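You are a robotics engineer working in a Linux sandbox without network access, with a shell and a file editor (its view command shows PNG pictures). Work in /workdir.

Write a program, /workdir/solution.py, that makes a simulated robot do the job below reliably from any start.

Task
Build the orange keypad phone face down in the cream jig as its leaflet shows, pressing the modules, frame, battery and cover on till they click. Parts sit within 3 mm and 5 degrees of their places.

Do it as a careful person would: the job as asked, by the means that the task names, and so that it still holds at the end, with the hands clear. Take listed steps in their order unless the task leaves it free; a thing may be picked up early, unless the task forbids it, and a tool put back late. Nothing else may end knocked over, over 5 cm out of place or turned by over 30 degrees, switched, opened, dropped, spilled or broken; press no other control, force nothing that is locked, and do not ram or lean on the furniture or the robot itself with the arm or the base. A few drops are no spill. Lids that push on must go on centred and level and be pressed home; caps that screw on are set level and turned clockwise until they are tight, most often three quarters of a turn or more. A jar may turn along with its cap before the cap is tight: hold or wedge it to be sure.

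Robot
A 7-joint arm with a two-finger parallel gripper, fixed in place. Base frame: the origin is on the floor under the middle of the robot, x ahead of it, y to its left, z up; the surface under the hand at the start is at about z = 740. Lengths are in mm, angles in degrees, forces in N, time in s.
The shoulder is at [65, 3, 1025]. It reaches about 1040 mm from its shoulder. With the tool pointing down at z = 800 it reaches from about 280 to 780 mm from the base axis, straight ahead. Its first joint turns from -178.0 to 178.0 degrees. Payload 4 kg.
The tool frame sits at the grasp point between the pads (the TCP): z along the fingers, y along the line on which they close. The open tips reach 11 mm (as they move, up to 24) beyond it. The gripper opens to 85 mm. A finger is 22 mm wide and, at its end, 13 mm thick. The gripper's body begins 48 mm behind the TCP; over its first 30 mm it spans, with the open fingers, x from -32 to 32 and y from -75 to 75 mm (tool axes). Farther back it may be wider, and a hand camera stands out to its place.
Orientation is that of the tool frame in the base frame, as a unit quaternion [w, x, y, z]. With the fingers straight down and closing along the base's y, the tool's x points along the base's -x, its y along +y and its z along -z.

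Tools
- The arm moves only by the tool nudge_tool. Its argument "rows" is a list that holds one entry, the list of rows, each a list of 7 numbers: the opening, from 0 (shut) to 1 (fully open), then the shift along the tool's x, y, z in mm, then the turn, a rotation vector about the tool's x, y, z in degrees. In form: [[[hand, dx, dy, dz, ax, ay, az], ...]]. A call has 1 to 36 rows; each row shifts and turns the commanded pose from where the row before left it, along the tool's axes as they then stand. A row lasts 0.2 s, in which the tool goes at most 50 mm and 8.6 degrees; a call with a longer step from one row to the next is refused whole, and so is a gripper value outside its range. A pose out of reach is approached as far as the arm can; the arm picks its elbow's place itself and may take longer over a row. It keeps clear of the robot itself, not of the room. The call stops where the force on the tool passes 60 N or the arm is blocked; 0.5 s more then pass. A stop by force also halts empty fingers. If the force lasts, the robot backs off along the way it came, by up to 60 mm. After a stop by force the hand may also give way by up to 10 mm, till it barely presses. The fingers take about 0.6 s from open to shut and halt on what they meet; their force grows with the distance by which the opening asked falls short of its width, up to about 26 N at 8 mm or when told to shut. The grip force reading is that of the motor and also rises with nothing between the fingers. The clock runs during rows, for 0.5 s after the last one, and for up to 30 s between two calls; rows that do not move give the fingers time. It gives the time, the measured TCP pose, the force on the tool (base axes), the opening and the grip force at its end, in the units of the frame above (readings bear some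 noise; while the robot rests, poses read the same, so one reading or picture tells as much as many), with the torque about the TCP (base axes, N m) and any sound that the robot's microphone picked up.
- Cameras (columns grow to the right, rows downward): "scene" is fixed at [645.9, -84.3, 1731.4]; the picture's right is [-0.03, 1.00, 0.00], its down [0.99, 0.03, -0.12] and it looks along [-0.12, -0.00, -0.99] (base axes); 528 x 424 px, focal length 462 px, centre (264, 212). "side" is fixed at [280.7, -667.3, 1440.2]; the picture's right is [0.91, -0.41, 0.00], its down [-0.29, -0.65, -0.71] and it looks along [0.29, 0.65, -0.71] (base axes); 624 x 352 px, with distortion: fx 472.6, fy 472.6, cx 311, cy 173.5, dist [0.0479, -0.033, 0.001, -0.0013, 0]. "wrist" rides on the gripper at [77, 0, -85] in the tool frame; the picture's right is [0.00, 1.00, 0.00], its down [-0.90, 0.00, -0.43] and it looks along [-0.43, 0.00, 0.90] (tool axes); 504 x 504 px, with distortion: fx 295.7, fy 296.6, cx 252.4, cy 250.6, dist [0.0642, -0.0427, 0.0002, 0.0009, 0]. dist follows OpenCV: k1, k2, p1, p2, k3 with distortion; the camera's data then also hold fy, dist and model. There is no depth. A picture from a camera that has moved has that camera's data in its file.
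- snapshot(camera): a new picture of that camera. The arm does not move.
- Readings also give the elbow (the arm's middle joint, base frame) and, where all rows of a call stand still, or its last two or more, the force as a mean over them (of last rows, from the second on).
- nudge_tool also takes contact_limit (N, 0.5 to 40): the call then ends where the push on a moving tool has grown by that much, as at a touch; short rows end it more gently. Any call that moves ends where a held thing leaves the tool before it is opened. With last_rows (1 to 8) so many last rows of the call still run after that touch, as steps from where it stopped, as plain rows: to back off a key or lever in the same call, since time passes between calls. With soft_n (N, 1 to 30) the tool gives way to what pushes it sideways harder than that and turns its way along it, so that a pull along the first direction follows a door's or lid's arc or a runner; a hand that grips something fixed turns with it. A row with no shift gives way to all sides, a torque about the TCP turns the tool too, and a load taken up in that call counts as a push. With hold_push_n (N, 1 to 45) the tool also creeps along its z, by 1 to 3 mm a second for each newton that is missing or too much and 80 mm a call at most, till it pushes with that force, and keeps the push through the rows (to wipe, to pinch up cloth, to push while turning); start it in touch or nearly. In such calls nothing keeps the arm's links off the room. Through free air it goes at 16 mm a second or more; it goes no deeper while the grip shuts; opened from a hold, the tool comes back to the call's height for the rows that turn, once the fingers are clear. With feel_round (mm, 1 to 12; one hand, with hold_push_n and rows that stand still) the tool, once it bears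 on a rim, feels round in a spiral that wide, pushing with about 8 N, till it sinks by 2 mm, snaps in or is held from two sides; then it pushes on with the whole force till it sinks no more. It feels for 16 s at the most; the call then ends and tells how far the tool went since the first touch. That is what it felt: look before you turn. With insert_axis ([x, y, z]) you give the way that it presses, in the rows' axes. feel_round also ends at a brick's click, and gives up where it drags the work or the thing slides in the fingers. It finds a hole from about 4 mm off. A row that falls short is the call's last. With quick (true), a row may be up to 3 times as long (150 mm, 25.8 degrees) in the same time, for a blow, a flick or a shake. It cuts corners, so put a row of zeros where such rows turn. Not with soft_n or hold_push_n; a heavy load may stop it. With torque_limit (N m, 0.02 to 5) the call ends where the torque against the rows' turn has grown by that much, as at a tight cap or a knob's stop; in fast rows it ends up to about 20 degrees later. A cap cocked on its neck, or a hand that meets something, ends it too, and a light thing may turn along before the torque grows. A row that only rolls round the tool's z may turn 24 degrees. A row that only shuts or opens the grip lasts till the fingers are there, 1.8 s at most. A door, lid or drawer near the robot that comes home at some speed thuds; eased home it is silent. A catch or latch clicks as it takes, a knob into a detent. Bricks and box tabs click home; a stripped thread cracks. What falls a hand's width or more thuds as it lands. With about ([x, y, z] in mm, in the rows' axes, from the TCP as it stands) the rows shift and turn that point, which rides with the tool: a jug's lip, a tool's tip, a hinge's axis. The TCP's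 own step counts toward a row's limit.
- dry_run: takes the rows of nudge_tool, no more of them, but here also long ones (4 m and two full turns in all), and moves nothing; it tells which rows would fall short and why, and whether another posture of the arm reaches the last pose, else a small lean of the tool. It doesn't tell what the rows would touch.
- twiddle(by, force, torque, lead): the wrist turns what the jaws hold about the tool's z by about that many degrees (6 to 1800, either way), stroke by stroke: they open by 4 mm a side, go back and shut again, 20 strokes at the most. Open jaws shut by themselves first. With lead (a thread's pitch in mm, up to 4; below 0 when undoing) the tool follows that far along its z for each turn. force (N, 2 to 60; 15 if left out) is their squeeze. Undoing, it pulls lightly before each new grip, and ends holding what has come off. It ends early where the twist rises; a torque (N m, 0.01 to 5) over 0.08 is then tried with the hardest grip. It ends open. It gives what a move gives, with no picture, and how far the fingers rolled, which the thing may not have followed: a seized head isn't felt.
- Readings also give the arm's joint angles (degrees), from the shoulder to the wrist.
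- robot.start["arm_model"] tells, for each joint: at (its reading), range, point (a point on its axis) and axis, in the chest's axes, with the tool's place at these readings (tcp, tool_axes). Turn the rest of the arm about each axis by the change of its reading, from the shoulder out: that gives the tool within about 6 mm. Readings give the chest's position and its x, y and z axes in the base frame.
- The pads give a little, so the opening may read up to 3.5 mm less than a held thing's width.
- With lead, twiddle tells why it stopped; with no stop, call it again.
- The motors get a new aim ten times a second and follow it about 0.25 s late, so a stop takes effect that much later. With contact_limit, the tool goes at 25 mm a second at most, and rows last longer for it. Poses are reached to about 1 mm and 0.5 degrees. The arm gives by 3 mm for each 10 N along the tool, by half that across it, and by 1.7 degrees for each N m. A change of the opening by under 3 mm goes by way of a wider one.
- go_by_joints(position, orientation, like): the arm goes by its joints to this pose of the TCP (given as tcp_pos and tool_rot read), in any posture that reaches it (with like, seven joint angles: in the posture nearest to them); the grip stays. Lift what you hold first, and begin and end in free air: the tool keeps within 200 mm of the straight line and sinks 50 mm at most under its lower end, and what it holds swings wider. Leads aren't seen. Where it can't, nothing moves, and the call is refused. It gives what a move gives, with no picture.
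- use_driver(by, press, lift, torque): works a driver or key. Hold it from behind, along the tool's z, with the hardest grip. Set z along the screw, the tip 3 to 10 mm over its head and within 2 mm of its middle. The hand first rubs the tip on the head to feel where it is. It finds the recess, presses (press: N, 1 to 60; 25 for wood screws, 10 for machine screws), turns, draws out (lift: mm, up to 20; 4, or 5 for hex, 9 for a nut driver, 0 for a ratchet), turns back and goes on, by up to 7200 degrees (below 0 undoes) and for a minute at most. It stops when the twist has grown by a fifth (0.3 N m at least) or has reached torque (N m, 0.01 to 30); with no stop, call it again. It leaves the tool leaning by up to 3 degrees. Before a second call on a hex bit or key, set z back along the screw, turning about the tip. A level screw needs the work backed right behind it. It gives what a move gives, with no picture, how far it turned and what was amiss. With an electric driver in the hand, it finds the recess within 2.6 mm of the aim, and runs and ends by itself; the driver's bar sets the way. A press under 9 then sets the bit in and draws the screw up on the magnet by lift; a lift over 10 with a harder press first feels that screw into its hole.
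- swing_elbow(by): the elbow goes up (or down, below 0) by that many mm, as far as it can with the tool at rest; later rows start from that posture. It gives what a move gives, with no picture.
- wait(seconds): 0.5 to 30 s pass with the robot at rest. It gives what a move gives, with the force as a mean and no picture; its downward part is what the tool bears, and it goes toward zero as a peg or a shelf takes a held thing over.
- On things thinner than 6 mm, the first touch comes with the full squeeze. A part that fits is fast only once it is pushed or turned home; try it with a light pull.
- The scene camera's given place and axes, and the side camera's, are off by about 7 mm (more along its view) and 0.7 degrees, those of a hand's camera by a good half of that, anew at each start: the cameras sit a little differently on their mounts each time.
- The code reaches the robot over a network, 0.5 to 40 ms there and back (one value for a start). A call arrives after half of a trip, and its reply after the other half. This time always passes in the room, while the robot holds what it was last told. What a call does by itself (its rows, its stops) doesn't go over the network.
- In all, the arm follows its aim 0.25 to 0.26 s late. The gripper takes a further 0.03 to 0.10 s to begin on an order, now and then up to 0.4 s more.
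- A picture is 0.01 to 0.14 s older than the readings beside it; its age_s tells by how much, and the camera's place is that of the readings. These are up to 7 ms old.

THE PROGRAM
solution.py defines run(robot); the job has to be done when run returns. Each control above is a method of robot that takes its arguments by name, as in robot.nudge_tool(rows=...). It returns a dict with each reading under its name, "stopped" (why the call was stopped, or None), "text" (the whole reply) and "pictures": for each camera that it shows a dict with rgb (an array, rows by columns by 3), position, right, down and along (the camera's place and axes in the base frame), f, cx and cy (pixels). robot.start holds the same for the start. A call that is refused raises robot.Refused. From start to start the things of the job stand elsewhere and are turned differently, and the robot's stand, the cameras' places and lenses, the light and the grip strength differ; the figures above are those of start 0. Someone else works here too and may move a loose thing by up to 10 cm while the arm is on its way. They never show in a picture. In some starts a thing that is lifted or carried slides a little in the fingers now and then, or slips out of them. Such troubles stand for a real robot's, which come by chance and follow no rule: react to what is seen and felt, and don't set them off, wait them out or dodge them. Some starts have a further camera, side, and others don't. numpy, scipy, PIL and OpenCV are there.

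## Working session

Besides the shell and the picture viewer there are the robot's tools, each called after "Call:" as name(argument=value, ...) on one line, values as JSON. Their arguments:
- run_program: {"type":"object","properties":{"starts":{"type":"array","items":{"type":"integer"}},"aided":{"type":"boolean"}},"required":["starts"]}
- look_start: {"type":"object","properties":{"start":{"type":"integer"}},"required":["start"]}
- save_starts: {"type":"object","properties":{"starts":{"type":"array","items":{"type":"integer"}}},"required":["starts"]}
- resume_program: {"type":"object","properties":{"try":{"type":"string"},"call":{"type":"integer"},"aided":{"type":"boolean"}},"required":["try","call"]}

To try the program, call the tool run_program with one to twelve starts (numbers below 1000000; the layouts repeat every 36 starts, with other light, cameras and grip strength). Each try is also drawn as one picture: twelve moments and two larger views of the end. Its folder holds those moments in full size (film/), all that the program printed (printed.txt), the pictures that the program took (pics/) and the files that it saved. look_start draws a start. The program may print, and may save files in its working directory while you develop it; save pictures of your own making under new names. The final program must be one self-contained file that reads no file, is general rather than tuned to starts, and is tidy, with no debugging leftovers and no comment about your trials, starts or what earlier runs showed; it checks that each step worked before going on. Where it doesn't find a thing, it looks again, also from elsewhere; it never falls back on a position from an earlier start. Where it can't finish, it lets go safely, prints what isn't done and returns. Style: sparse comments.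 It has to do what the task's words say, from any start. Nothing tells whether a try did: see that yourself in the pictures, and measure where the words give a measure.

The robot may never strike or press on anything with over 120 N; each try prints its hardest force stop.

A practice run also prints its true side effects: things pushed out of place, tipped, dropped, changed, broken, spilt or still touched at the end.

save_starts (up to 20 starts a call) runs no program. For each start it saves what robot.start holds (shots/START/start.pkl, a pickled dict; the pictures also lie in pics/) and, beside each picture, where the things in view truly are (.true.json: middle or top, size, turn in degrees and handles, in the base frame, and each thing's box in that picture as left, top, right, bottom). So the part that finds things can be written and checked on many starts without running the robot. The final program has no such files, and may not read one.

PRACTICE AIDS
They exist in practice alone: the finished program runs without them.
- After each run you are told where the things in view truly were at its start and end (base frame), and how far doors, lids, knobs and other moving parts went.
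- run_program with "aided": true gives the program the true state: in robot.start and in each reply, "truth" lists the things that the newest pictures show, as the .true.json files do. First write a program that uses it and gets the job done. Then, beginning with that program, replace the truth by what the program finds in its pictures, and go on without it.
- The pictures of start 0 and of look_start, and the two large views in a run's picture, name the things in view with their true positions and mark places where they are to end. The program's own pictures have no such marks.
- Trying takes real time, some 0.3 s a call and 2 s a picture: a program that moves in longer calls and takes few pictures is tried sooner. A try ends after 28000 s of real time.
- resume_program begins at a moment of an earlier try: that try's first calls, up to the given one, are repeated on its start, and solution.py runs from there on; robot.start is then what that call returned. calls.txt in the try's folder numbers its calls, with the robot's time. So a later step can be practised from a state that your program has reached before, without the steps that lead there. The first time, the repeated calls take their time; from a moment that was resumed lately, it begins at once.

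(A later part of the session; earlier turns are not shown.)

```bash
cd /workdir; cat src/a_head.py src/b_shapes.py
```

```text
"""Assembles the keypad phone in its jig, guided by the wrist camera and by touch.

Lengths are in mm and angles in degrees. A pose is a 4 x 4 matrix. A part's own frame has its
origin under its middle, y towards the phone's top end and z up.
"""
import functools
import itertools
import math

import cv2
import numpy as np
from scipy import fft
from scipy.spatial.transform import Rotation


# ---------------------------------------------------------------- geometry

def pose(x=0.0, y=0.0, z=0.0, rx=0.0, ry=0.0, rz=0.0):
    T = np.eye(4)
    T[:3, :3] = Rotation.from_rotvec([rx, ry, rz], degrees=True).as_matrix()
    T[:3, 3] = x, y, z
    return T


def inv(T):
    return np.linalg.inv(T)


def apply(T, points):
    return np.asarray(points) @ T[:3, :3].T + T[:3, 3]


def turn_of(T):
    return Rotation.from_matrix(T[:3, :3]).as_rotvec(degrees=True)


def yaw_of(T):
    return math.degrees(math.atan2(T[1, 0] - T[0, 1], T[0, 0] + T[1, 1]))


def tilt_of(T):
    return math.degrees(math.acos(np.clip(T[2, 2], -1, 1)))


def wrap(angle, period=360):
    return (angle + period / 2) % period - period / 2


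def shifted(T, dx=0.0, dy=0.0, dz=0.0):
    return pose(dx, dy, dz) @ T


def gap(A, B):
    return float(np.linalg.norm(A[:2, 3] - B[:2, 3]))


# ---------------------------------------------------------------- what the things look like

COLOURS = {
    "orange": (222, 120, 52), "gold": (195, 155, 65), "blue": (68, 98, 145), "green": (76, 112, 92),
    "white": (205, 198, 185), "cream": (215, 203, 178), "silver": (180, 176, 170), "grey": (135, 131, 125),
    "smoke": (80, 76, 73), "dark": (58, 55, 52), "metal": None, "gloss": None, "hole": None,
}


class Face:
    """A level rounded rectangle, with a wall that runs down from its edge."""

    def __init__(self, colour, x, y, z, w, h=None, r=0.0, wall=0.0, sharp=True):
        self.colour, self.x, self.y, self.z, self.wall, self.sharp = colour, x, y, z, wall, sharp
        self.w, self.h, self.r = (w, w, w / 2) if h is None else (w, h, r)

    def distance(self, xy):
        q = np.abs(xy - (self.x, self.y)) - (self.w / 2 - self.r, self.h / 2 - self.r)
        return np.linalg.norm(np.maximum(q, 0), axis=-1) + np.minimum(q.max(-1), 0) - self.r

    def outline(self, step):
        a, b = self.w / 2 - self.r, self.h / 2 - self.r
        trim = 0.0 if self.r else 0.6
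        points, normals = [], []
        for k, (along, out) in enumerate([(b, a), (a, b), (b, a), (a, b)]):
            n = np.array([math.cos(k * math.pi / 2), math.sin(k * math.pi / 2)])
            t = np.array([-n[1], n[0]])
            count = round(2 * (along - trim) / step)
            for s in (np.arange(count) + 0.5) / max(count, 1):
                points.append(n * (out + self.r) + t * (along - trim) * (2 * s - 1))
                normals.append(n)
            count = round(self.r * math.pi / 2 / step) if self.r > 1.4 else 0
            for s in (np.arange(count) + 0.5) / max(count, 1) * math.pi / 2:
                m = n * math.cos(s) + t * math.sin(s)
                points.append(n * out + t * along + m * self.r)
                normals.append(m)
        return np.array(points) + (self.x, self.y), np.array(normals)


class Shape:
    """Faces in painting order, the first one being the outline, and the edge points that they give."""

    def __init__(self, height, period, *faces):
        self.height, self.period, self.faces = height, period, faces
        self.w, self.h, self.top, self.distance = faces[0].w, faces[0].h, faces[0].z, faces[0].distance
        self.corners = np.array([(x * self.w / 2, y * self.h / 2, z) for x in (-1, 1) for y in (-1, 1) for z in (0, height)])
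        self.small, self.long = self.h < 30, self.h > 100
        rows = []
        for i, face in enumerate(faces):
            if not face.sharp:
                continue
            step = float(np.clip((face.w + face.h) / 24, 0.8, 2.0))
            for p, n in zip(*face.outline(step)):
                if any(f.distance(p) < 0.3 for f in faces[i + 1:]):
                    continue
                beside = [f.colour for f in faces[:i] if f.distance(p + 0.7 * n) < 0]
                inner, outer = COLOURS[face.colour], COLOURS[beside[-1]] if beside else None
                change = np.subtract(outer, inner) if inner and outer else np.zeros(3)
                side = -1 if face.colour == "hole" else 1
                rows.append([*p, face.z, *(side * n), 0, *(side * change / (np.linalg.norm(change) + 1e-9)), face.wall, i])
        rows = np.array(rows)
        self.points, self.normals, self.changes = rows[:, :3], rows[:, 3:6], rows[:, 6:9]
        self.walls, self.owner = rows[:, 9], rows[:, 10].astype(int)

        xy = np.dstack(np.meshgrid(np.linspace(-0.5, 0.5, 41) * self.w, np.linspace(-0.5, 0.5, 41) * self.h)).reshape(-1, 2)
        index = self.paint(xy)
        plain = np.min([np.abs(face.distance(xy)) for face in faces], axis=0) > 0.6
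        plain &= (index >= 0) & np.array([COLOURS[face.colour] is not None for face in faces])[index]
        self.spots = np.c_[xy, np.array([face.z for face in faces])[index]][plain]
        self.spot_colours = np.array([face.colour for face in faces])[index[plain]]

    def paint(self, xy):
        """Index of the face that shows at each place, -1 outside."""
        index = np.full(xy.shape[:-1], -1)
        for i, face in enumerate(self.faces):
            index[face.distance(xy) < 0] = i
        return index


SHAPES = {
    "jig": Shape(
        8, 360, Face("cream", 0, 0, 7.2, 96, 176, 5, wall=7),
        *[Face("metal", x, y, 8.3, 7) for x in (-41, 41) for y in (-80.5, 80.5)],
        Face("grey", 0, -77.5, 8, 64, 5, sharp=False)),
    "housing": Shape(
        10, 360, Face("orange", 0, 0, 4.5, 56, 128, 7, wall=0.5),
        Face("hole", 0, -32.2, 1.9, 37.5, 47.3, wall=0.8), Face("gloss", 0, 22.45, 2.1, 33.7, 38.7)),
    "keypad": Shape(
        6, 360, Face("white", 0, 0, 6, 40, 50, 1.5, wall=0.6),
        *[Face("dark", x, y, 6.1, 4.6) for x in (-11.8, 0, 11.8) for y in (3.2, -4.2, -11.6, -19)],
        Face("dark", -13.3, 15, 6.1, 4.6), Face("dark", 13.3, 15, 6.1, 4.6),
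        Face("dark", 0, 15.2, 6.1, 13.3), Face("white", 0, 15.2, 6.1, 10.5)),
    "display": Shape(
        4, 360, Face("silver", 0, 0, 4.1, 40, 46, wall=4), Face("metal", 0, 13.3, 4.1, 27.7, 8.5),
        Face("gold", 0, -14.1, 4.1, 17.4, 17.6), Face("dark", 0, -5.5, 4.1, 16, 4)),
    "earpiece": Shape(
        4, 180, Face("blue", 0, 0, 4, 15.8, 7.8, 1, wall=4),
        Face("gold", -4.5, 0, 4.2, 2.9, 4), Face("gold", 4.5, 0, 4.2, 2.9, 4)),
    "board": Shape(
        3, 360, Face("green", 0, 0, 1.2, 50.6, 117.8, 1.5, wall=1.2),
        Face("metal", 0, -6.9, 2.3, 27.8, 17.8), *[Face("metal", x, -30.4, 2.3, 14.8, 16.8) for x in (-9.5, 9.5)],
        Face("hole", -22.6, -3.8, 1.2, 3.1), Face("hole", 22.6, 54, 1.2, 3.1),
        Face("dark", 0, 26.6, 2.6, 28.4), Face("green", 0, 26.6, 2.4, 24.6),
        Face("dark", -10.5, 50.1, 2.6, 15.4, 15.4, 1.5), Face("green", -10.5, 50.1, 2.4, 12.6, 12.6),
        Face("white", 10.5, 50.1, 2.6, 17.8), Face("green", 10.5, 50.1, 2.4, 14.6),
        Face("dark", 0, -52.8, 2.6, 21.4, 10.4, 1.5), Face("green", 0, -52.8, 2.4, 18.5, 7.5)),
    "speaker": Shape(7, 0, Face("dark", 0, 0, 4.4, 23.4, wall=5.5), Face("metal", 0, 0, 6.6, 9.1)),
    "buzzer": Shape(5, 180, Face("gold", 0, 0, 4.1, 18.2, 6.6, 1, wall=3), Face("dark", 0, 0, 5.1, 7.1, 7.5)),
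    "camera": Shape(8, 90, Face("dark", 0, 0, 5.6, 11.7, 11.7, 1, wall=5.5), Face("gloss", 0, 0, 8.1, 4.6)),
    "lamp": Shape(8, 0, Face("white", 0, 0, 7.8, 13.3), Face("gold", 0, 0, 8.2, 4.7)),
    "frame": Shape(
        14, 360, Face("smoke", 0, 0, 12.2, 56, 128, 7, wall=12),
        Face("hole", 0, -17.9, 12.2, 41, 57.2), Face("hole", 0, 50, 12.2, 37.6, 18),
        *[Face("gold", x, 13, 12.3, 2.6, 3.7) for x in (-14, -10, -6)],
        *[Face("grey", 0, y, 12.2, 18, 1.3) for y in (20.5, 24, 27.5, 31)]),
    "battery": Shape(
        9, 360, Face("white", 0, 0, 9, 39.8, 55.3, 1.5), Face("blue", 0, 8.6, 9.2, 38.6, 12.1),
        *[Face("gold", x, 25.7, 9.2, 2.6, 3.7) for x in (-14, -10, -6)],
        Face("grey", 0, -16.5, 9, 23, 8, sharp=False)),
    "cover": Shape(
        4, 360, Face("orange", 0, 0, 3.8, 56, 128, 7, wall=4),
        Face("hole", -10.5, 50, 3.8, 9, wall=1), Face("hole", 10.5, 50, 3.8, 12.5, wall=1),
        *[Face("dark", 0, y, 3.8, 18, 1.3) for y in (20.5, 24, 27.5, 31)]),
}
# The frame when it lies upside down.
UNDERSIDE = Shape(
    12.2, 360, Face("smoke", 0, 0, 12.2, 56, 128, 7, wall=12),
    Face("hole", 0, 17.9, 1, 41, 57.2), Face("hole", 0, -50, 1, 37.6, 18),
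    *[Face("smoke", 0, y, 7.2, 42, 4) for y in (-10.1, 45.6)])
FLIP = pose(z=12.2, rx=180)
```

```bash
cd /workdir; cat src/c_view.py src/c_w_search.py
```

```text
# ---------------------------------------------------------------- wrist pictures

CAMERA = np.array([[0, -0.9028, -0.43, 77], [1, 0, 0, 0], [0, -0.43, 0.9028, -85], [0, 0, 0, 1]])


def tip_reach(opening):
    """How far the fingertips reach beyond the TCP."""
    return float(np.interp(opening, [0, 12.5, 25, 38, 51, 58, 65, 75, 85.4],
                           [23.9, 24.2, 23.8, 22.7, 20.8, 19.5, 17.7, 14.7, 10.7]))


class Mount:
    """Where the camera really sits on the tool."""

    def __init__(self):
        self.place = CAMERA


class View:
    def __init__(self, picture, tcp, opening, mount):
        u, _, vt = np.linalg.svd(np.array([picture["right"], picture["down"], picture["along"]]).T)
        self.tool = pose(*tcp)
        self.tool[:3, :3] = u @ vt @ CAMERA[:3, :3].T
        self.opening, self.mount = opening, mount
        self.focal = np.array([picture["f"], picture.get("fy", picture["f"])])
        self.centre = np.array([picture["cx"], picture["cy"]]) - 0.5
        self.dist = picture.get("dist", np.zeros(5))
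        self.image = cv2.GaussianBlur(np.asarray(picture["rgb"], np.float32), (0, 0), 0.7)
        self.gain = float(np.median(self.image[:len(self.image) // 2])) / 120

    @property
    def camera(self):
        return self.tool @ self.mount.place

    def project(self, points):
        q = apply(inv(self.camera), points)
        depth = np.maximum(q[..., 2], 1e-3)
        x, y = np.clip(q[..., 0] / depth, -1.3, 1.3), np.clip(q[..., 1] / depth, -1.3, 1.3)
        k1, k2, p1, p2 = self.dist[:4]
        r = x * x + y * y
        g = 1 + r * (k1 + r * k2)
        return np.stack([x * g + 2 * p1 * x * y + p2 * (r + 2 * x * x),
                         y * g + 2 * p2 * x * y + p1 * (r + 2 * y * y)], -1) * self.focal + self.centre

    def sees(self, points, margin=1.0):
        """Which points lie in the picture and not behind the hand."""
        uv = self.project(points)
        rows, cols = self.image.shape[:2]
        seen = (uv[..., 0] > 4) & (uv[..., 0] < cols - 5) & (uv[..., 1] > 4) & (uv[..., 1] < rows * 0.86)
        eye = self.mount.place[:3, 3]
        ray = apply(inv(self.tool), points) - eye
        half, tip = self.opening / 2, tip_reach(self.opening)
        for x in (11, 4, -4, -11):
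            s = (x + margin * np.sign(x) - eye[0]) / np.minimum(ray[..., 0], -1e-6)
            y, rise = np.abs(eye[1] + s * ray[..., 1]), tip - eye[2] - s * ray[..., 2]
            seen &= ~((s < 1) & (rise > -margin) & (y > half - margin) & (y < half + 9 + margin + 1.2 * np.maximum(rise, 0)))
        return seen

    def sample(self, uv):
        uv = uv.astype(np.float32)
        return cv2.remap(self.image, uv[..., 0], uv[..., 1], cv2.INTER_CUBIC, borderMode=cv2.BORDER_REPLICATE)


class Edges:
    """The edges that a view shows next to those of a shape at a given pose."""

    def __init__(self, view, shape, T, reach, covered=None):
        eye = apply(inv(T), view.camera[:3, 3])
        points = shape.points.copy()
        facing = np.einsum("ij,ij->i", eye - points, shape.normals) > 0
        points[facing, 2] -= shape.walls[facing]
        keep = view.sees(apply(T, points))
        if covered is not None:
            keep &= ~covered(apply(T, points), view)
        self.view, self.points, self.owner = view, points[keep], shape.owner[keep]
        self.share = keep.mean()
        if not keep.any():
            self.pixels, self.across, self.weight = np.zeros((0, 2)), np.zeros((0, 2)), np.zeros(0)
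            return
        normals, changes = shape.normals[keep], shape.changes[keep]
        uv = view.project(apply(T, self.points))
        along = view.project(apply(T, self.points + 0.1 * np.cross([0, 0, 1], normals))) - uv
        along /= np.linalg.norm(along, axis=1, keepdims=True) + 1e-9
        self.across = along[:, ::-1] * (1, -1)
        outward = view.project(apply(T, self.points + 0.1 * normals)) - uv
        self.across *= np.sign(np.einsum("ij,ij->i", outward, self.across))[:, None]

        steps = np.arange(-reach - 1, reach + 1.01, 0.5)
        line = uv[:, None] + steps[None, :, None] * self.across[:, None]
        profile = sum(view.sample(line + k * along[:, None]) for k in (-0.8, 0, 0.8)) / 3
        slope = profile[:, 2:] - profile[:, :-2]
        known = changes.any(axis=1)[:, None]
        strength = np.where(known, np.einsum("ijk,ik->ij", slope, changes), np.linalg.norm(slope, axis=2))
        before, here, after = strength[:, :-2], strength[:, 1:-1], strength[:, 2:]
        offsets = steps[2:-2] + 0.25 * (before - after) / np.minimum(before - 2 * here + after, -1e-6)
        peak = (here >= before) & (here > after) & (here > 4)
        merit = np.where(peak, np.sqrt(np.abs(here)) * np.exp(-0.5 * (steps[2:-2] / (0.7 * reach)) ** 2), 0)
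        best = np.arange(len(uv)), merit.argmax(axis=1)
        self.weight = np.where(peak[best], np.minimum(here[best] / 25, 1), 0)
        self.pixels = uv + np.where(peak[best], offsets[best], 0)[:, None] * self.across

    def misfit(self, T):
        return np.einsum("ij,ij->i", self.view.project(apply(T, self.points)) - self.pixels, self.across)


def solve(misfit, weight, slack, softness, prior=None):
    """Robust Gauss-Newton from zero. slack is each unknown's expected spread about prior."""
    slack = np.asarray(slack, float)
    prior = np.zeros(len(slack)) if prior is None else prior
    x, free = np.zeros(len(slack)), np.flatnonzero(slack)
    r = misfit(x)
    J = np.stack([(misfit(0.01 * np.eye(len(x))[i]) - r) / 0.01 for i in free], axis=1)
    for _ in range(6):
        w = weight / (1 + ((r + J @ x[free]) / softness) ** 2) ** 2
        normal = J.T @ (J * w[:, None]) + np.diag(slack[free] ** -2)
        x[free] = np.linalg.solve(normal, prior[free] / slack[free] ** 2 - J.T @ (w * r))
    return x


LEVEL = (50, 50, 0, 0, 0, 50)
UPRIGHT = (50, 50, 20, 0, 0, 50)
FREE = (50, 50, 20, 20, 20, 50)


def fit(views, shape, T, slack=LEVEL, reaches=(6, 4, 3, 2, 1.5, 1.5), covered=None):
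    """Refines a pose on the pictures' edges. Returns it with the share of edges that agree."""
    slack = np.array(slack, float)
    slack[5] *= shape.period > 0
    lift = pose(z=shape.top)
    start, agree = T, np.zeros(0)
    for reach in reaches:
        found = [Edges(view, shape, T, reach, covered) for view in views]
        weight = np.concatenate([e.weight for e in found])
        if np.count_nonzero(weight) < 12 or max(e.share for e in found) < 0.2:
            return T, 0.0

        def moved(x, T=T):
            return T @ lift @ pose(*x) @ inv(lift)

        def misfit(x):
            return np.concatenate([e.misfit(moved(x)) for e in found])

        back = inv(T @ lift) @ start @ lift
        x = solve(misfit, weight, slack, 0.6 * reach, np.r_[back[:3, 3], turn_of(back)])
        agree = (np.abs(misfit(x)) < 0.8) & (weight > 0)
        T = moved(x)
    return T, float(agree.mean())


# ---------------------------------------------------------------- searching a picture

def grain(image):
    """Edge direction at each pixel as a doubled angle, of a length that levels off with contrast."""
    level = np.log(image + 25)
    gx, gy = (cv2.Sobel(level, cv2.CV_32F, *order, ksize=3, scale=1 / 8) for order in ((1, 0), (0, 1)))
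    xx, yy, xy = (gx * gx).mean(-1), (gy * gy).mean(-1), (gx * gy).mean(-1)
    return cv2.GaussianBlur(np.dstack([xx - yy, 2 * xy]) / (xx + yy + 0.045 ** 2)[..., None], (0, 0), 0.8)


def likeness(rgb, colour, gain):
    """From 0 to 1: how well pixels pass for a named colour."""
    seen, meant = np.log(rgb / gain + 14), np.log(np.array(COLOURS[colour], np.float32) + 14)
    off = seen - meant
    light = off.mean(-1)
    if colour in ("white", "cream"):
        light = 1.5 * np.minimum(light, 0)
    elif colour == "dark":
        light = np.maximum(light, 0)
    tint = off - off.mean(-1, keepdims=True)
    vivid = np.linalg.norm(meant - meant.mean())
    miss = (light / (0.33 + 0.3 * vivid)) ** 2 + (tint ** 2).sum(-1) / (0.13 + 0.25 * vivid) ** 2
    return np.exp(-0.5 * miss).astype(np.float32)


class Chart:
    """A view redrawn as from straight above, at one height. Rows run along y, columns along x."""

    def __init__(self, view, z, step, centre=None, radius=None):
        eye = view.camera[:3, 3]
        if centre is None:
            centre, radius = eye, 1.1 * (eye[2] - z)
        line = np.linspace(-radius, radius, 41)
        grid = np.dstack([*np.meshgrid(centre[0] + line, centre[1] + line), np.full((41, 41), z)])
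        inside = np.vstack([grid[view.sees(grid)], grid[20, 20]])[:, :2]
        self.z, self.step, self.low = z, step, inside.min(0) - radius / 20
        size = tuple(int(n) for n in (inside.max(0) + radius / 20 - self.low) / step + 4)
        fine = max(1, round(step * view.focal[0] / (eye[2] - z)))
        x, y = np.meshgrid(*[a + ((np.arange(n * fine) + 0.5) / fine - 0.5) * step for a, n in zip(self.low, size)])
        grid = np.dstack([x, y, np.full(x.shape, z)])
        self.image = cv2.resize(np.maximum(view.sample(view.project(grid)), 0), size, interpolation=cv2.INTER_AREA)
        self.seen = cv2.erode(view.sees(grid[::fine, ::fine]).astype(np.float32), np.ones((3, 3)))
        self.gain, self.layers = view.gain, {"body": 1}
        self.layers["cos"], self.layers["sin"] = grain(self.image).transpose(2, 0, 1)
        self.padded, self.spectra = [fft.next_fast_len(n + 24, True) for n in self.seen.shape], {}

    def match(self, kernels):
        """The summed correlation of named layers with their kernels."""
        total = 0
        for name, kernel in kernels.items():
            if name not in self.spectra:
                layer = self.layers[name] if name in self.layers else likeness(self.image, name, self.gain)
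                self.spectra[name] = fft.rfft2(np.float32(layer * self.seen), self.padded)
            total = total + self.spectra[name] * np.conj(fft.rfft2(kernel, self.padded))
        result = np.roll(fft.irfft2(total, self.padded), np.array(kernel.shape) // 2, (0, 1))
        return result[:self.seen.shape[0], :self.seen.shape[1]]


@functools.lru_cache(maxsize=None)
def stencil(shape, step, yaw):
    """The grain and the colour masks that a shape would show in a chart."""
    c, s = math.cos(math.radians(yaw)), math.sin(math.radians(yaw))
    half = [int((abs(a) * shape.w + abs(b) * shape.h) / 2 / step) + 4 for a, b in ((c, s), (s, c))]
    x, y = np.meshgrid(*[(np.arange(6 * n + 3) - 3 * n - 1) * step / 3 for n in half])
    index = shape.paint(np.dstack([c * x + s * y, c * y - s * x]))
    ground = (150, 150, 150) if shape.faces[0].colour in ("green", "smoke") else (110, 110, 110)
    stand_in = {"metal": (200, 200, 200), "gloss": (30, 30, 30), "hole": ground}
    paints = np.float32([COLOURS[f.colour] or stand_in[f.colour] for f in shape.faces] + [ground])

    def shrunk(image):
        return cv2.resize(np.float32(image), (2 * half[0] + 1, 2 * half[1] + 1), interpolation=cv2.INTER_AREA)

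    masks = {}
    for colour in {f.colour for f in shape.faces if COLOURS[f.colour]}:
        mask = shrunk(np.isin(index, [i for i, f in enumerate(shape.faces) if f.colour == colour])) ** 3
        masks[colour] = mask / math.sqrt(mask.sum() + 1)
    total = sum(mask.sum() for mask in masks.values())
    edges = grain(cv2.GaussianBlur(shrunk(paints[index]), (0, 0), 0.5))
    edges, body = edges / (edges ** 2).sum(), shrunk(index >= 0)
    return ({"cos": edges[..., 0], "sin": edges[..., 1]}, {k: mask / total for k, mask in masks.items()},
            {"body": body / body.sum()})


def search(chart, shape, yaw, count):
    """The best matches of a shape in a chart, as (score, pose). Among turns that look alike, that nearest to yaw."""
    stride = int(min(30, 270 * chart.step / max(shape.w, shape.h))) or 1
    spread = shape.period / 2
    best, turn = np.zeros((2, *chart.seen.shape), np.float32)
    for angle in range(round((yaw - spread) / stride), round((yaw + spread) / stride) + 1):
        outline, colour, seen = map(chart.match, stencil(shape, chart.step, angle * stride % 360))
        score = np.clip(outline, 0, 1.1) * colour / np.maximum(seen, 0.6) ** 1.3
        turn[score > best] = angle * stride
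        best = np.maximum(best, score)
    found = []
    for _ in range(count):
        row, col = np.unravel_index(best.argmax(), best.shape)
        x, y = chart.low + chart.step * np.array([col, row])
        angle = float(turn[row, col]) if shape.period else yaw
        found.append((float(best[row, col]), pose(x, y, chart.z - shape.top, rz=angle)))
        cv2.circle(best, (int(col), int(row)), int(0.4 * min(shape.w, shape.h) / chart.step) + 2, 0, -1)
    return found


def colour_match(view, shape, T):
    """How well a view shows a shape's colours at a pose, from 0 to 1."""
    seen = view.sees(apply(T, shape.spots))
    rgb = np.maximum(view.sample(view.project(apply(T, shape.spots))[None])[0], 0)
    sums = np.zeros(2)
    for colour in set(shape.spot_colours[seen]):
        mine = seen & (shape.spot_colours == colour)
        sums += math.sqrt(mine.sum()) * np.array([likeness(rgb[mine], colour, view.gain).mean(), 1])
    return float(sums[0] / max(sums[1], 1e-6))


def sightings(view, shape, floor, slack, yaw=0.0, centre=None, count=2):
    """Where a view may show a shape that stands at about the height of floor, as (merit, pose), the best first."""
    step = 1.0 if shape.small else 3.0 if shape.long else 2.0
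    chart = Chart(view, floor + shape.top, step, centre, 0.6 * shape.h + 30)
    reach = float(np.clip(1.6 * step * view.focal[0] / (view.camera[2, 3] - chart.z), 4, 10))
    found = []
    for score, T in search(chart, shape, yaw, count):
        if score > 0.1:
            T, agree = fit([view], shape, T, slack, (reach, 0.7 * reach, 4, 3, 2))
            found.append((math.sqrt(score * agree * colour_match(view, shape, T)), T))
    return sorted(found, key=lambda item: -item[0])


def best_fit(views, shape, seeds, slack):
    """Fits from each seed, then from knocks to the best fit, so as not to get caught on the wrong edges."""
    def best(starts):
        return max((fit(views, shape, T, slack, (5, 4, 3, 2, 1.5, 1.5)) for T in starts), key=lambda item: item[1])

    T, agree = best(seeds)
    for _ in range(4):
        knocks = [T @ pose(rz=180)] if shape.period == 360 else []
        for view in views if slack[2] else ():
            ray = apply(T, (0, 0, shape.top)) - view.camera[:3, 3]
            knocks += [shifted(T, *ray * dz / ray[2]) for dz in (-12, -6, 6, 12)]
        for k in (-1, 1):
            knocks += [T @ pose(3 * k), T @ pose(0, 3 * k)]
            knocks += [T @ pose(z=shape.top, **{axis: 7 * k}) @ pose(z=-shape.top) for axis in ("rx", "ry") if slack[3]]
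        other, more = best(knocks)
        if more < agree + 0.01:
            break
        T, agree = other, more
    return T, agree


def adjust(mount, poses, edges, softness):
    """Improves the camera's place and the poses of level things together, from edges in several views."""
    place, names = mount.place, list(poses)

    def moved(x):
        mount.place = place @ pose(*x[:6])
        return {name: poses[name] @ pose(*row[:3], rz=row[3]) for name, row in zip(names, x[6:].reshape(-1, 4))}

    def misfit(x):
        now = moved(x)
        return np.concatenate([e.misfit(now[name]) for name, e in edges])

    weight = np.concatenate([e.weight for _, e in edges])
    return moved(solve(misfit, weight, (8, 8, 8, 1, 1, 1) + (20,) * 4 * len(names), softness))
```

```bash
cd /workdir; cat src/d_arm.py src/e_parts.py src/f_job.py
```

```text
# ---------------------------------------------------------------- the arm

DOWNWARD = pose(rx=180)
STILL = (0, 0, 0, 0, 0, 0)
JIGGLE = [(0, 0, -0.3, 0, 0, 0), (0, 0, 0.3, 0, 0, 0)]
SHOULDER, ARM_LENGTH, WRIST_LENGTH = np.array([60, 0, 1025]), 720, 310


class Mishap(Exception):
    """A step went wrong and may be tried again."""


class Unfinished(Exception):
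    """The job cannot go on."""


def heading_of(tool):
    return yaw_of(tool @ DOWNWARD)


def azimuth(point):
    return math.degrees(math.atan2(point[1] - SHOULDER[1], point[0] - SHOULDER[0]))


def overreach(tool):
    return max(0.0, np.linalg.norm(apply(tool, (0, 0, -WRIST_LENGTH)) - SHOULDER) - ARM_LENGTH)


def strain(tool):
    return overreach(tool) + max(0.0, abs(heading_of(tool) - azimuth(tool[:3, 3])) - 125) / 4


def vantage(point, height, heading, ahead, aside=0.0):
    """A tool pose that has the camera over a point, leaning towards the robot where reach demands it."""
    tool = pose(*point, rz=heading) @ pose(ahead, aside, height) @ DOWNWARD @ pose(*-CAMERA[:3, 3])
    pivot = pose(*point, rz=azimuth(point))
    for _ in range(25):
        if overreach(tool):
            tool = pivot @ pose(ry=-1) @ inv(pivot) @ tool
    return tool


def between(A, B, share):
    """A tool pose on the way from A to B. The wrist turns the way round that its range allows."""
    turn = heading_of(B) - heading_of(A)
    T = pose(0, 0, 0, *share * turn_of(B @ inv(A) @ pose(rz=-turn))) @ pose(rz=share * turn) @ A
    T[:3, 3] = A[:3, 3] + share * (B[:3, 3] - A[:3, 3])
    return T


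def hand_for(opening):
    return float(np.interp(opening, [0, 12.5, 24.9, 38.2, 51.2, 64.7, 85.4], [0, 0.15, 0.3, 0.45, 0.6, 0.75, 1]))


class Arm:
    """Keeps track of the commanded pose (aim), which the rows add to, beside the measured one."""

    def __init__(self, robot):
        self.robot, self.hand, self.snaps = robot, 1.0, 0
        self.read(robot.start)
        self.aim = self.pose.copy()

    def read(self, reply):
        w, x, y, z = reply["tool_rot"]
        self.pose = pose(*reply["tcp_pos"])
        self.pose[:3, :3] = Rotation.from_quat([x, y, z, w]).as_matrix()
        self.reply, self.opening, self.stopped = reply, reply["width"], reply.get("stopped")
        self.force = np.array(reply.get("mean force", reply["wrist_force"]))
        heard = reply.get("text", "").partition("heard:")[2].split("\n")[0]
        self.snaps += "snap" in heard or "click" in heard
        note_reply(self, reply)  #D

    def face_forward(self):
        """Takes up a plain posture, with the camera on the far side of the hand."""
        self.read(self.robot.go_by_joints(position=[450, 40, 990], orientation=[0, 1, 0, 0], like=[5, 15, 0, 85, 0, 80, -5]))
        self.aim = self.pose.copy()

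    def nudge(self, steps, **options):
        for first in range(0, len(steps), 36):
            rows = [[self.hand, *map(float, step)] for step in steps[first:first + 36]]
            self.read(self.robot.nudge_tool(rows=[rows], **options))
            for row in rows:
                self.aim = self.aim @ pose(*row[1:])
            astray = np.linalg.norm(self.aim[:3, 3] - self.pose[:3, 3]) > 5
            if self.stopped or astray or "hold_push_n" in options:
                self.aim = self.pose.copy()
            if self.stopped:
                return

    def steps(self, start, target, pace=35):
        """Rows along a straight line that start and end gently."""
        turn = 2 * np.linalg.norm(turn_of(inv(start) @ between(start, target, 0.5)))
        length = max(np.linalg.norm(target[:3, 3] - start[:3, 3]), 4.6 * turn, 1e-6)
        steps, done, stride, here = [], 0.0, 2.0, start
        while done < length - 1e-9:
            stride = min(pace, 2.5 * stride, 0.5 * (length - done) + 0.4, length - done)
            done += stride
            there = between(start, target, done / length)
            step, here = inv(here) @ there, there
            steps.append((*step[:3, 3], *turn_of(step)))
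        return steps

    def move(self, *targets, pace=35, **options):
        starts = (self.aim, *targets)
        self.nudge([s for a, b in zip(starts, targets) for s in self.steps(a, b, pace)], **options)
        if self.stopped:
            raise Mishap(f"the arm stopped: {self.stopped}")

    def withdraw(self, distance):
        """Backs away along the fingers, slowly at first."""
        self.move(self.aim @ pose(z=-4), soft_n=30, pace=2)
        self.move(self.aim @ pose(z=4 - distance), pace=8)

    def settle(self, target, tolerance, tries=40):
        """Small moves land a little differently each time: repeat them till one lands close enough."""
        def near(k):
            return np.linalg.norm(apply(inv(target), self.pose[:3, 3]) / tolerance) < 1 + (1.2 * k / tries) ** 3

        for k in range(tries):
            if near(k):
                self.nudge([STILL], soft_n=30)
                if near(k):
                    return
            self.aim[:3, 3] += (self.pose[:3, 3] - self.aim[:3, 3]) / min(k + 2, 6)
            if k < 2:
                self.aim[:3, :3] = between(self.aim, self.pose, 0.7)[:3, :3]
            self.nudge(self.steps(self.aim, target) + JIGGLE)
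            if self.stopped:
                raise Mishap(f"the arm stopped: {self.stopped}")

    def set_opening(self, *openings):
        """Goes through the openings one by one, so that the pads meet and leave a part slowly."""
        self.hand = hand_for(openings[-1])
        rows = [[hand_for(opening), *STILL] for opening in openings for _ in range(2)]
        self.read(self.robot.nudge_tool(rows=[rows], soft_n=30))

    def push(self, force, calls=3, **options):
        """Creeps along the fingers till they push with that force."""
        for _ in range(calls):
            self.nudge([STILL] * 6, hold_push_n=force, **options)
            if -self.force @ self.pose[:3, 2] > 0.7 * force:
                return True
        return False

    def ease(self):
        self.nudge([STILL] * 10, hold_push_n=1)
        self.move(self.aim @ pose(z=-0.5), soft_n=30)

    @property
    def tips(self):
        """Height of the fingertips."""
        return self.pose[2, 3] + self.pose[2, 2] * tip_reach(self.opening)


# ---------------------------------------------------------------- how each part is handled

JIG_HEIGHT, NEST_HEIGHT = 8, 12
FINGER = [(x, y) for x in (-11, -5, 0, 5, 11) for y in (0, 6, 12.5)] + [(-6, 18.5), (0, 18.5), (6, 18.5)]


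class Grip:
    """The pads close across a width, with their tips at x, y, z of the part."""

    def __init__(self, turn, x, y, z, width, lean, final=False):
        self.tool = pose(x, y, z, rz=90 + turn) @ pose(ry=-lean) @ pose(z=tip_reach(width)) @ DOWNWARD
        self.width, self.final = width, final
        self.label = (turn, x, y, z, width, lean, final)  #D


class Part:
    """
    seat: its place in the phone. tips: the fingertips' height on it. hover: the height over its seat at
    which it is still free. proud: how far above its seat it is when the fingers meet the phone.
    spot: a flat place to press on. spare: the part whose vacated nest serves for a change of grip.
    """

    def __init__(self, seat, tips, hover, turn=0, offset=(0, 0), proud=0.0, snaps=False, spot=None, spare=None):
        self.seat, self.tips, self.hover, self.turn, self.offset = pose(*seat), tips, hover, turn, offset
        self.proud, self.snaps, self.spot, self.spare = proud, snaps, spot, spare


PARTS = {
    "housing": Part((0, 0, 0), 1.0, 5.5),
    "keypad": Part((0, -31.6, 0), 2.5, 4.5, proud=2.0, spot=(0, 0, 6.1)),
    "display": Part((0, 22.2, 2), 1.0, 4.0, proud=1.3, spot=(0, 0, 4.1)),
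    "earpiece": Part((0, 54, 2), 1.5, 4.0, turn=90, proud=2.6, spot=(0, 0, 4.2), spare="keypad"),
    "board": Part((0, 0, 6.8), -1.2, 5.0, spot=(0, -7, 2.3)),
    "speaker": Part((0, 26.6, 7.9), 2.0, 3.5, snaps=True, spot=(0, 0, 6.8), spare="keypad"),
    "buzzer": Part((0, -52.8, 7.8), 2.0, 3.5, snaps=True, spot=(0, 0, 5.1), spare="keypad"),
    "camera": Part((-10.5, 50.1, 7.8), 2.6, 3.5, offset=(0, 2), snaps=True, spot=(0, 0, 8.1), spare="keypad"),
    "lamp": Part((10.5, 50.1, 7.8), 2.8, 3.5, turn=-55, offset=(3.3, 2.3), snaps=True, spot=(0, 0, 8.3), spare="keypad"),
    "frame": Part((0, 0, 5), 6.0, 7.0, snaps=True, spot=(0, 25, 12.2), spare="housing"),
    "battery": Part((0, -18, 10.5), 6.0, 8.0, proud=0.9, snaps=True, spot=(0, 0, 9.1)),
    "cover": Part((0, 0, 17.9), 1.0, 4.5, snaps=True, spot=(0, 0, 3.8), spare="housing"),
}
# The frame's nest, as seen from the other nests of its tray.
FRAME_NEST = {"housing": pose(0, 160), "board": pose(rz=2) @ pose(-90, 160), "cover": pose(-90, 0)}


def grips_for(name, on_nest):
    """All the ways to take a part, as (cost, grip). With a final grip it can go straight to its seat."""
    part, shape = PARTS[name], SHAPES[name]
    ways = [(0, part.turn, *part.offset, shape.h if part.turn == 90 else shape.w, True)]
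    if shape.long:
        ways += [(abs(y) / 20 + turn / 180, turn, 0, y, shape.w, not turn and name in ("frame", "cover"))
                 for y in (-38, -20, 0, 20, 38) for turn in (0, 180)]
    else:
        ways += [(1, turn, 0, 0, shape.h if turn % 180 and shape.period else shape.w, False)
                 for turn in range(-180, 180, 90 if shape.period else 30)]
    if name == "frame":
        ways += [(3, turn, 0, -55.2, 17.5, False) for turn in (-90, 90)]
        ways += [(5, turn, x, -10, 7.5, False) for x in (-24.2, 24.2) for turn in (0, 180)]
    for cost, turn, x, y, width, final in ways:
        for lean in (0, -4, 4, -8, 8, -12, 12):
            tips = part.tips if on_nest else max(part.tips, 0.3 + 0.2 * abs(lean))
            yield cost + abs(lean) / 3, Grip(turn, x, y, tips, width, lean, final and not lean and tips == part.tips)


# ---------------------------------------------------------------- finding things

LANDMARKS = ("keypad", "display", "battery")
SURVEY = [(520, 40, 5), (520, 310, 5), (680, 310, 12), (680, 40, 12), (680, -230, 12), (520, -230, 5)]
SURVEY_SHIFTS = [(0, 0), (-50, -70), (-30, 70)]
CARRY_HEIGHT, SAFE_HEIGHT, KIT_MARGIN = 36, 100, 60


class Bench:
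    """Knows where the things are, and moves the hand about to look at them."""

    def __init__(self, robot):
        self.robot, self.arm, self.mount = robot, Arm(robot), Mount()
        self.table, self.tray = 740.0, np.eye(4)
        self.where, self.nests, self.fitted = {}, {}, []
        self.held = self.grip = self.hold = self.phone = None
        self.upturned = False

    def showing(self, name):
        return UNDERSIDE if name == "frame" and self.upturned else SHAPES[name]

    def outside(self, points):
        """How far each point lies outside the ground that the kit takes up."""
        kit = [p for name, T in self.nests.items() for p in apply(T, SHAPES[name].corners)]
        kit = kit or apply(self.tray, [(x, y, 0) for x in (-90, 90) for y in (-90, 90)])
        hull = cv2.convexHull(np.float32(kit)[:, :2].copy())
        return np.array([max(0.0, -cv2.pointPolygonTest(hull, (x, y), True)) for x, y, _ in points])

    def lowest_points(self, tool):
        reach = tip_reach(85 * self.arm.hand)
        points = np.array([(x, y * (43 * self.arm.hand + 13), reach) for x in (-11, 11) for y in (-1, 1)])
        if self.held:
            points = np.vstack([points, apply(self.hold, SHAPES[self.held].corners)])
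        return apply(tool, points)

    def aloft(self, *tools):
        """The poses, raised where needed so that the fingers and their load clear what stands on the table."""
        points = [self.lowest_points(tool) for tool in tools]
        height = CARRY_HEIGHT if self.outside(np.vstack(points)).max() < KIT_MARGIN else SAFE_HEIGHT
        level = max([self.table + height] + [apply(T, SHAPES[name].corners)[:, 2].max() + 8
                                             for name, T in self.where.items() if name != self.held])
        return [shifted(tool, dz=max(0.0, level - low[:, 2].min())) for tool, low in zip(tools, points)]

    def travel(self, target):
        self.arm.move(*self.aloft(self.arm.aim, target), target, pace=25 if self.held else 35)

    def snapshot(self):
        self.arm.read(self.robot.wait(seconds=0.5))
        reply = self.robot.snapshot(camera="wrist")
        note_picture(self, reply)  #D
        return View(reply["pictures"]["wrist"], self.arm.pose[:3, 3], self.arm.opening, self.mount)

    def view_from(self, tool):
        self.arm.hand = 1.0
        self.travel(*self.aloft(tool))
        return self.snapshot()

    def look(self, shape, T, aside=0.0, height=None):
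        point = apply(T, (0, 0, shape.top))
        point[2] = max(point[2], self.table + 14)
        height = height or max(125, 1.15 * shape.h + 5)
        return self.view_from(vantage(point, height, azimuth(point) / 2, 0.22 * height, aside))

    def survey(self, dx, dy):
        return [self.view_from(pose(x + dx, y + dy, self.table + 330, ry=-pitch) @ DOWNWARD @ pose(*-CAMERA[:3, 3]))
                for x, y, pitch in SURVEY]

    def stance(self, name, loose):
        """The height at which to seek a thing's foot, and the freedom to give its pose in a single view."""
        if name == "jig":
            return self.table, LEVEL
        if loose:
            return self.table + NEST_HEIGHT / 2, LEVEL if SHAPES[name].small else FREE
        return self.table + NEST_HEIGHT, LEVEL

    def candidates(self, name, views, loose=False, near=None, least=0.05):
        """Where the views may show a thing, the likeliest first. Matches on other things, or far off, count for less."""
        found = []
        for view in views:
            for merit, T in sightings(view, SHAPES[name], *self.stance(name, loose), yaw_of(self.tray)):
                if merit < 0.13 or not -12 < T[2, 3] - self.table < 35 or tilt_of(T) > 25:
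                    continue
                if any(SHAPES[other].distance(apply(inv(place), T[:3, 3])[:2]) < 4
                       for other, place in {**self.nests, **self.where}.items() if other not in (name, "jig")):
                    merit *= 0.6
                if near is not None:
                    merit /= 1 + (gap(T, near) / 200) ** 4
                if self.nests:
                    merit /= 1 + (self.outside([T[:3, 3]])[0] / 120) ** 4
                found.append((merit, T))
        found.sort(key=lambda item: -item[0])
        distinct = [item for i, item in enumerate(found) if all(gap(item[1], T) > 15 for _, T in found[:i])]
        note("  cand", name, [(round(m, 2), S(T)) for m, T in distinct[:2]])  #D
        return [T for merit, T in distinct[:3] if merit > least]

    def guesses(self, name):
        """Places to look for a thing: where it last was, then what ever wider searches turn up."""
        shape, last = SHAPES[name], self.where.get(name)
        if last is not None:
            yield last
            yield from self.candidates(name, [self.look(shape, last, aside, 230) for aside in (-60, 60)], True, last)
        for shift in SURVEY_SHIFTS:
            yield from self.candidates(name, self.survey(*shift), True, last)

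    def measure(self, name, guess):
        """A thing's pose from two close views, or None if it isn't there."""
        shape, views, seeds = SHAPES[name], [], []
        floor, slack = self.stance(name, False)[0], self.stance(name, True)[1]
        for aside in (0, -55 if guess[1, 3] > 0 else 55):
            views.append(self.look(shape, guess, aside))
            found = sightings(views[-1], shape, guess[2, 3], slack, yaw_of(self.tray), guess[:3, 3])
            note("  sight", name, [(round(m, 2), S(T)) for m, T in found])  #D
            seeds += [T for merit, T in found if merit > 0.13]
            if not seeds:
                return None
            guess = seeds[0]
        T, agree = best_fit(views, shape, seeds, UPRIGHT if shape.small else slack)
        note("  stereo", name, S(T), round(agree, 2))  #D
        if name == "frame":
            under, more = best_fit(views, UNDERSIDE, seeds, slack)
            note("  under", S(under), round(more, 2))  #D
            self.upturned = more > agree
            if self.upturned:
                shape, T, agree = UNDERSIDE, under, more
        seeds = [pose(*seed[:2, 3], floor, rz=yaw_of(seed)) for seed in (T, *seeds)]
        level, less = max((fit(views, shape, seed) for seed in seeds), key=lambda item: item[1])
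        if less > agree - (0.2 if abs(T[2, 3] - floor) < 1.5 and tilt_of(T) < 150 / shape.h else 0.08):
            T, agree = level, less
        colour = max(colour_match(view, shape, T) for view in views)
        note("  measured", name, S(T), round(agree, 2), round(colour, 2))  #D
        sure = agree > (0.66 if name == "frame" else 0.5) and colour > 0.3
        return T if sure and -5 < T[2, 3] - self.table < 40 else None

    def locate(self, name):
        for guess in self.guesses(name):
            T = self.measure(name, guess)
            if T is not None:
                self.where[name] = T
                if name in self.nests and gap(T, self.nests[name]) < 5 and self.on_nest(T):
                    self.nests[name] = T
                return T
        raise Unfinished(f"the {name} is nowhere to be seen")

    def on_nest(self, T):
        return abs(T[2, 3] - self.table - NEST_HEIGHT) < 0.5 and tilt_of(T) < 1

    def correct_height(self, dz):
        """The camera, and so all that it has seen, is higher by dz than was thought."""
        self.mount.place = pose(z=-dz) @ self.mount.place
        for poses in (self.where, self.nests):
            poses.update({name: shifted(T, dz=dz) for name, T in poses.items()})

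    def calibrate(self):
        """Works out where the camera sits by viewing the same parts with the hand turned different ways."""
        point, heading = self.tray[:3, 3], yaw_of(self.tray) + 90
        views = [self.view_from(vantage(point, height, heading + turn, ahead))
                 for height, turn, ahead in ((160, -80, 35), (160, 80, 35), (140, 0, 10), (230, 0, 140))]
        poses, edges = self.where, []
        for name, guess in poses.items():
            for view in views:
                for merit, T in sightings(view, SHAPES[name], guess[2, 3], FREE, centre=guess[:3, 3], count=1):
                    if merit > 0.3:
                        edges.append((name, Edges(view, SHAPES[name], T, 2)))
        if len({e.view for _, e in edges}) < len(views):
            return None
        for softness in (50, 15, 4, 2):
            poses = adjust(self.mount, poses, edges, softness)
        for reach in (3, 2, 1.5):
            edges = [(name, Edges(e.view, SHAPES[name], poses[name], reach)) for name, e in edges]
            poses = adjust(self.mount, poses, edges, 0.6 * reach)
        agree = np.concatenate([(np.abs(e.misfit(poses[name])) < 0.8) & (e.weight > 0) for name, e in edges]).mean()
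        self.where.update(poses)
        self.correct_height(self.table + NEST_HEIGHT - np.median([poses[name][2, 3] for name in dict(edges)]))
        note("calibrated", (inv(CAMERA) @ self.mount.place)[:3, 3], turn_of(inv(CAMERA) @ self.mount.place), round(agree, 2), len(edges), [S(self.where[n]) for n in poses])  #D
        return views if agree > 0.6 else None

    def take_stock(self):
        for shift in SURVEY_SHIFTS:
            self.mount.place, self.where, views = CAMERA, {}, self.survey(*shift)
            self.where = {name: T for name in LANDMARKS for T in self.candidates(name, views)[:1]}
            if len(self.where) > 1:
                mean = np.mean(list(self.where.values()), axis=0)
                self.tray = pose(*mean[:3, 3], rz=yaw_of(mean))
                closer = self.calibrate()
                if closer:
                    break
        else:
            raise Unfinished("the tray of modules is nowhere to be seen")
        views += closer[-1:]
        for name in sorted(set(PARTS) - {"frame", *self.where}, key=lambda name: (-SHAPES[name].h, name)):
            found = self.candidates(name, views, near=self.tray @ pose(y=80) if SHAPES[name].small else None, least=0.21)
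            self.where[name] = found[0] if found else self.locate(name)
        self.nests = {name: pose(*T[:2, 3], self.table + NEST_HEIGHT, rz=yaw_of(T)) for name, T in self.where.items()}
        places = [self.nests[name] @ offset for name, offset in FRAME_NEST.items()]
        self.nests["frame"] = min(places, key=lambda A: sum(gap(A, B) for B in places))
        for name, near in (("jig", (self.nests["speaker"] + self.nests["board"]) / 2), ("frame", None)):
            found = self.candidates(name, views, True, near)
            self.where[name] = found[0] if found else self.locate(name)
        note("stock", {n: S(T) for n, T in self.where.items()})  #D
        note("nest", [S(T) for T in places])  #D

    def hidden_by(self, names):
        def covered(points, view):
            hidden = np.zeros(len(points), bool)
            for name in names:
                own, eye = apply(inv(self.where[name]), points), apply(inv(self.where[name]), view.camera[:3, 3])
                for z in (0, SHAPES[name].top):
                    share = np.clip((z - own[:, 2:]) / (eye[2] - own[:, 2:]), 0, 1)
                    hidden |= SHAPES[name].distance((own + share * (eye - own))[:, :2]) < 0.8
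            return hidden
        return covered
```

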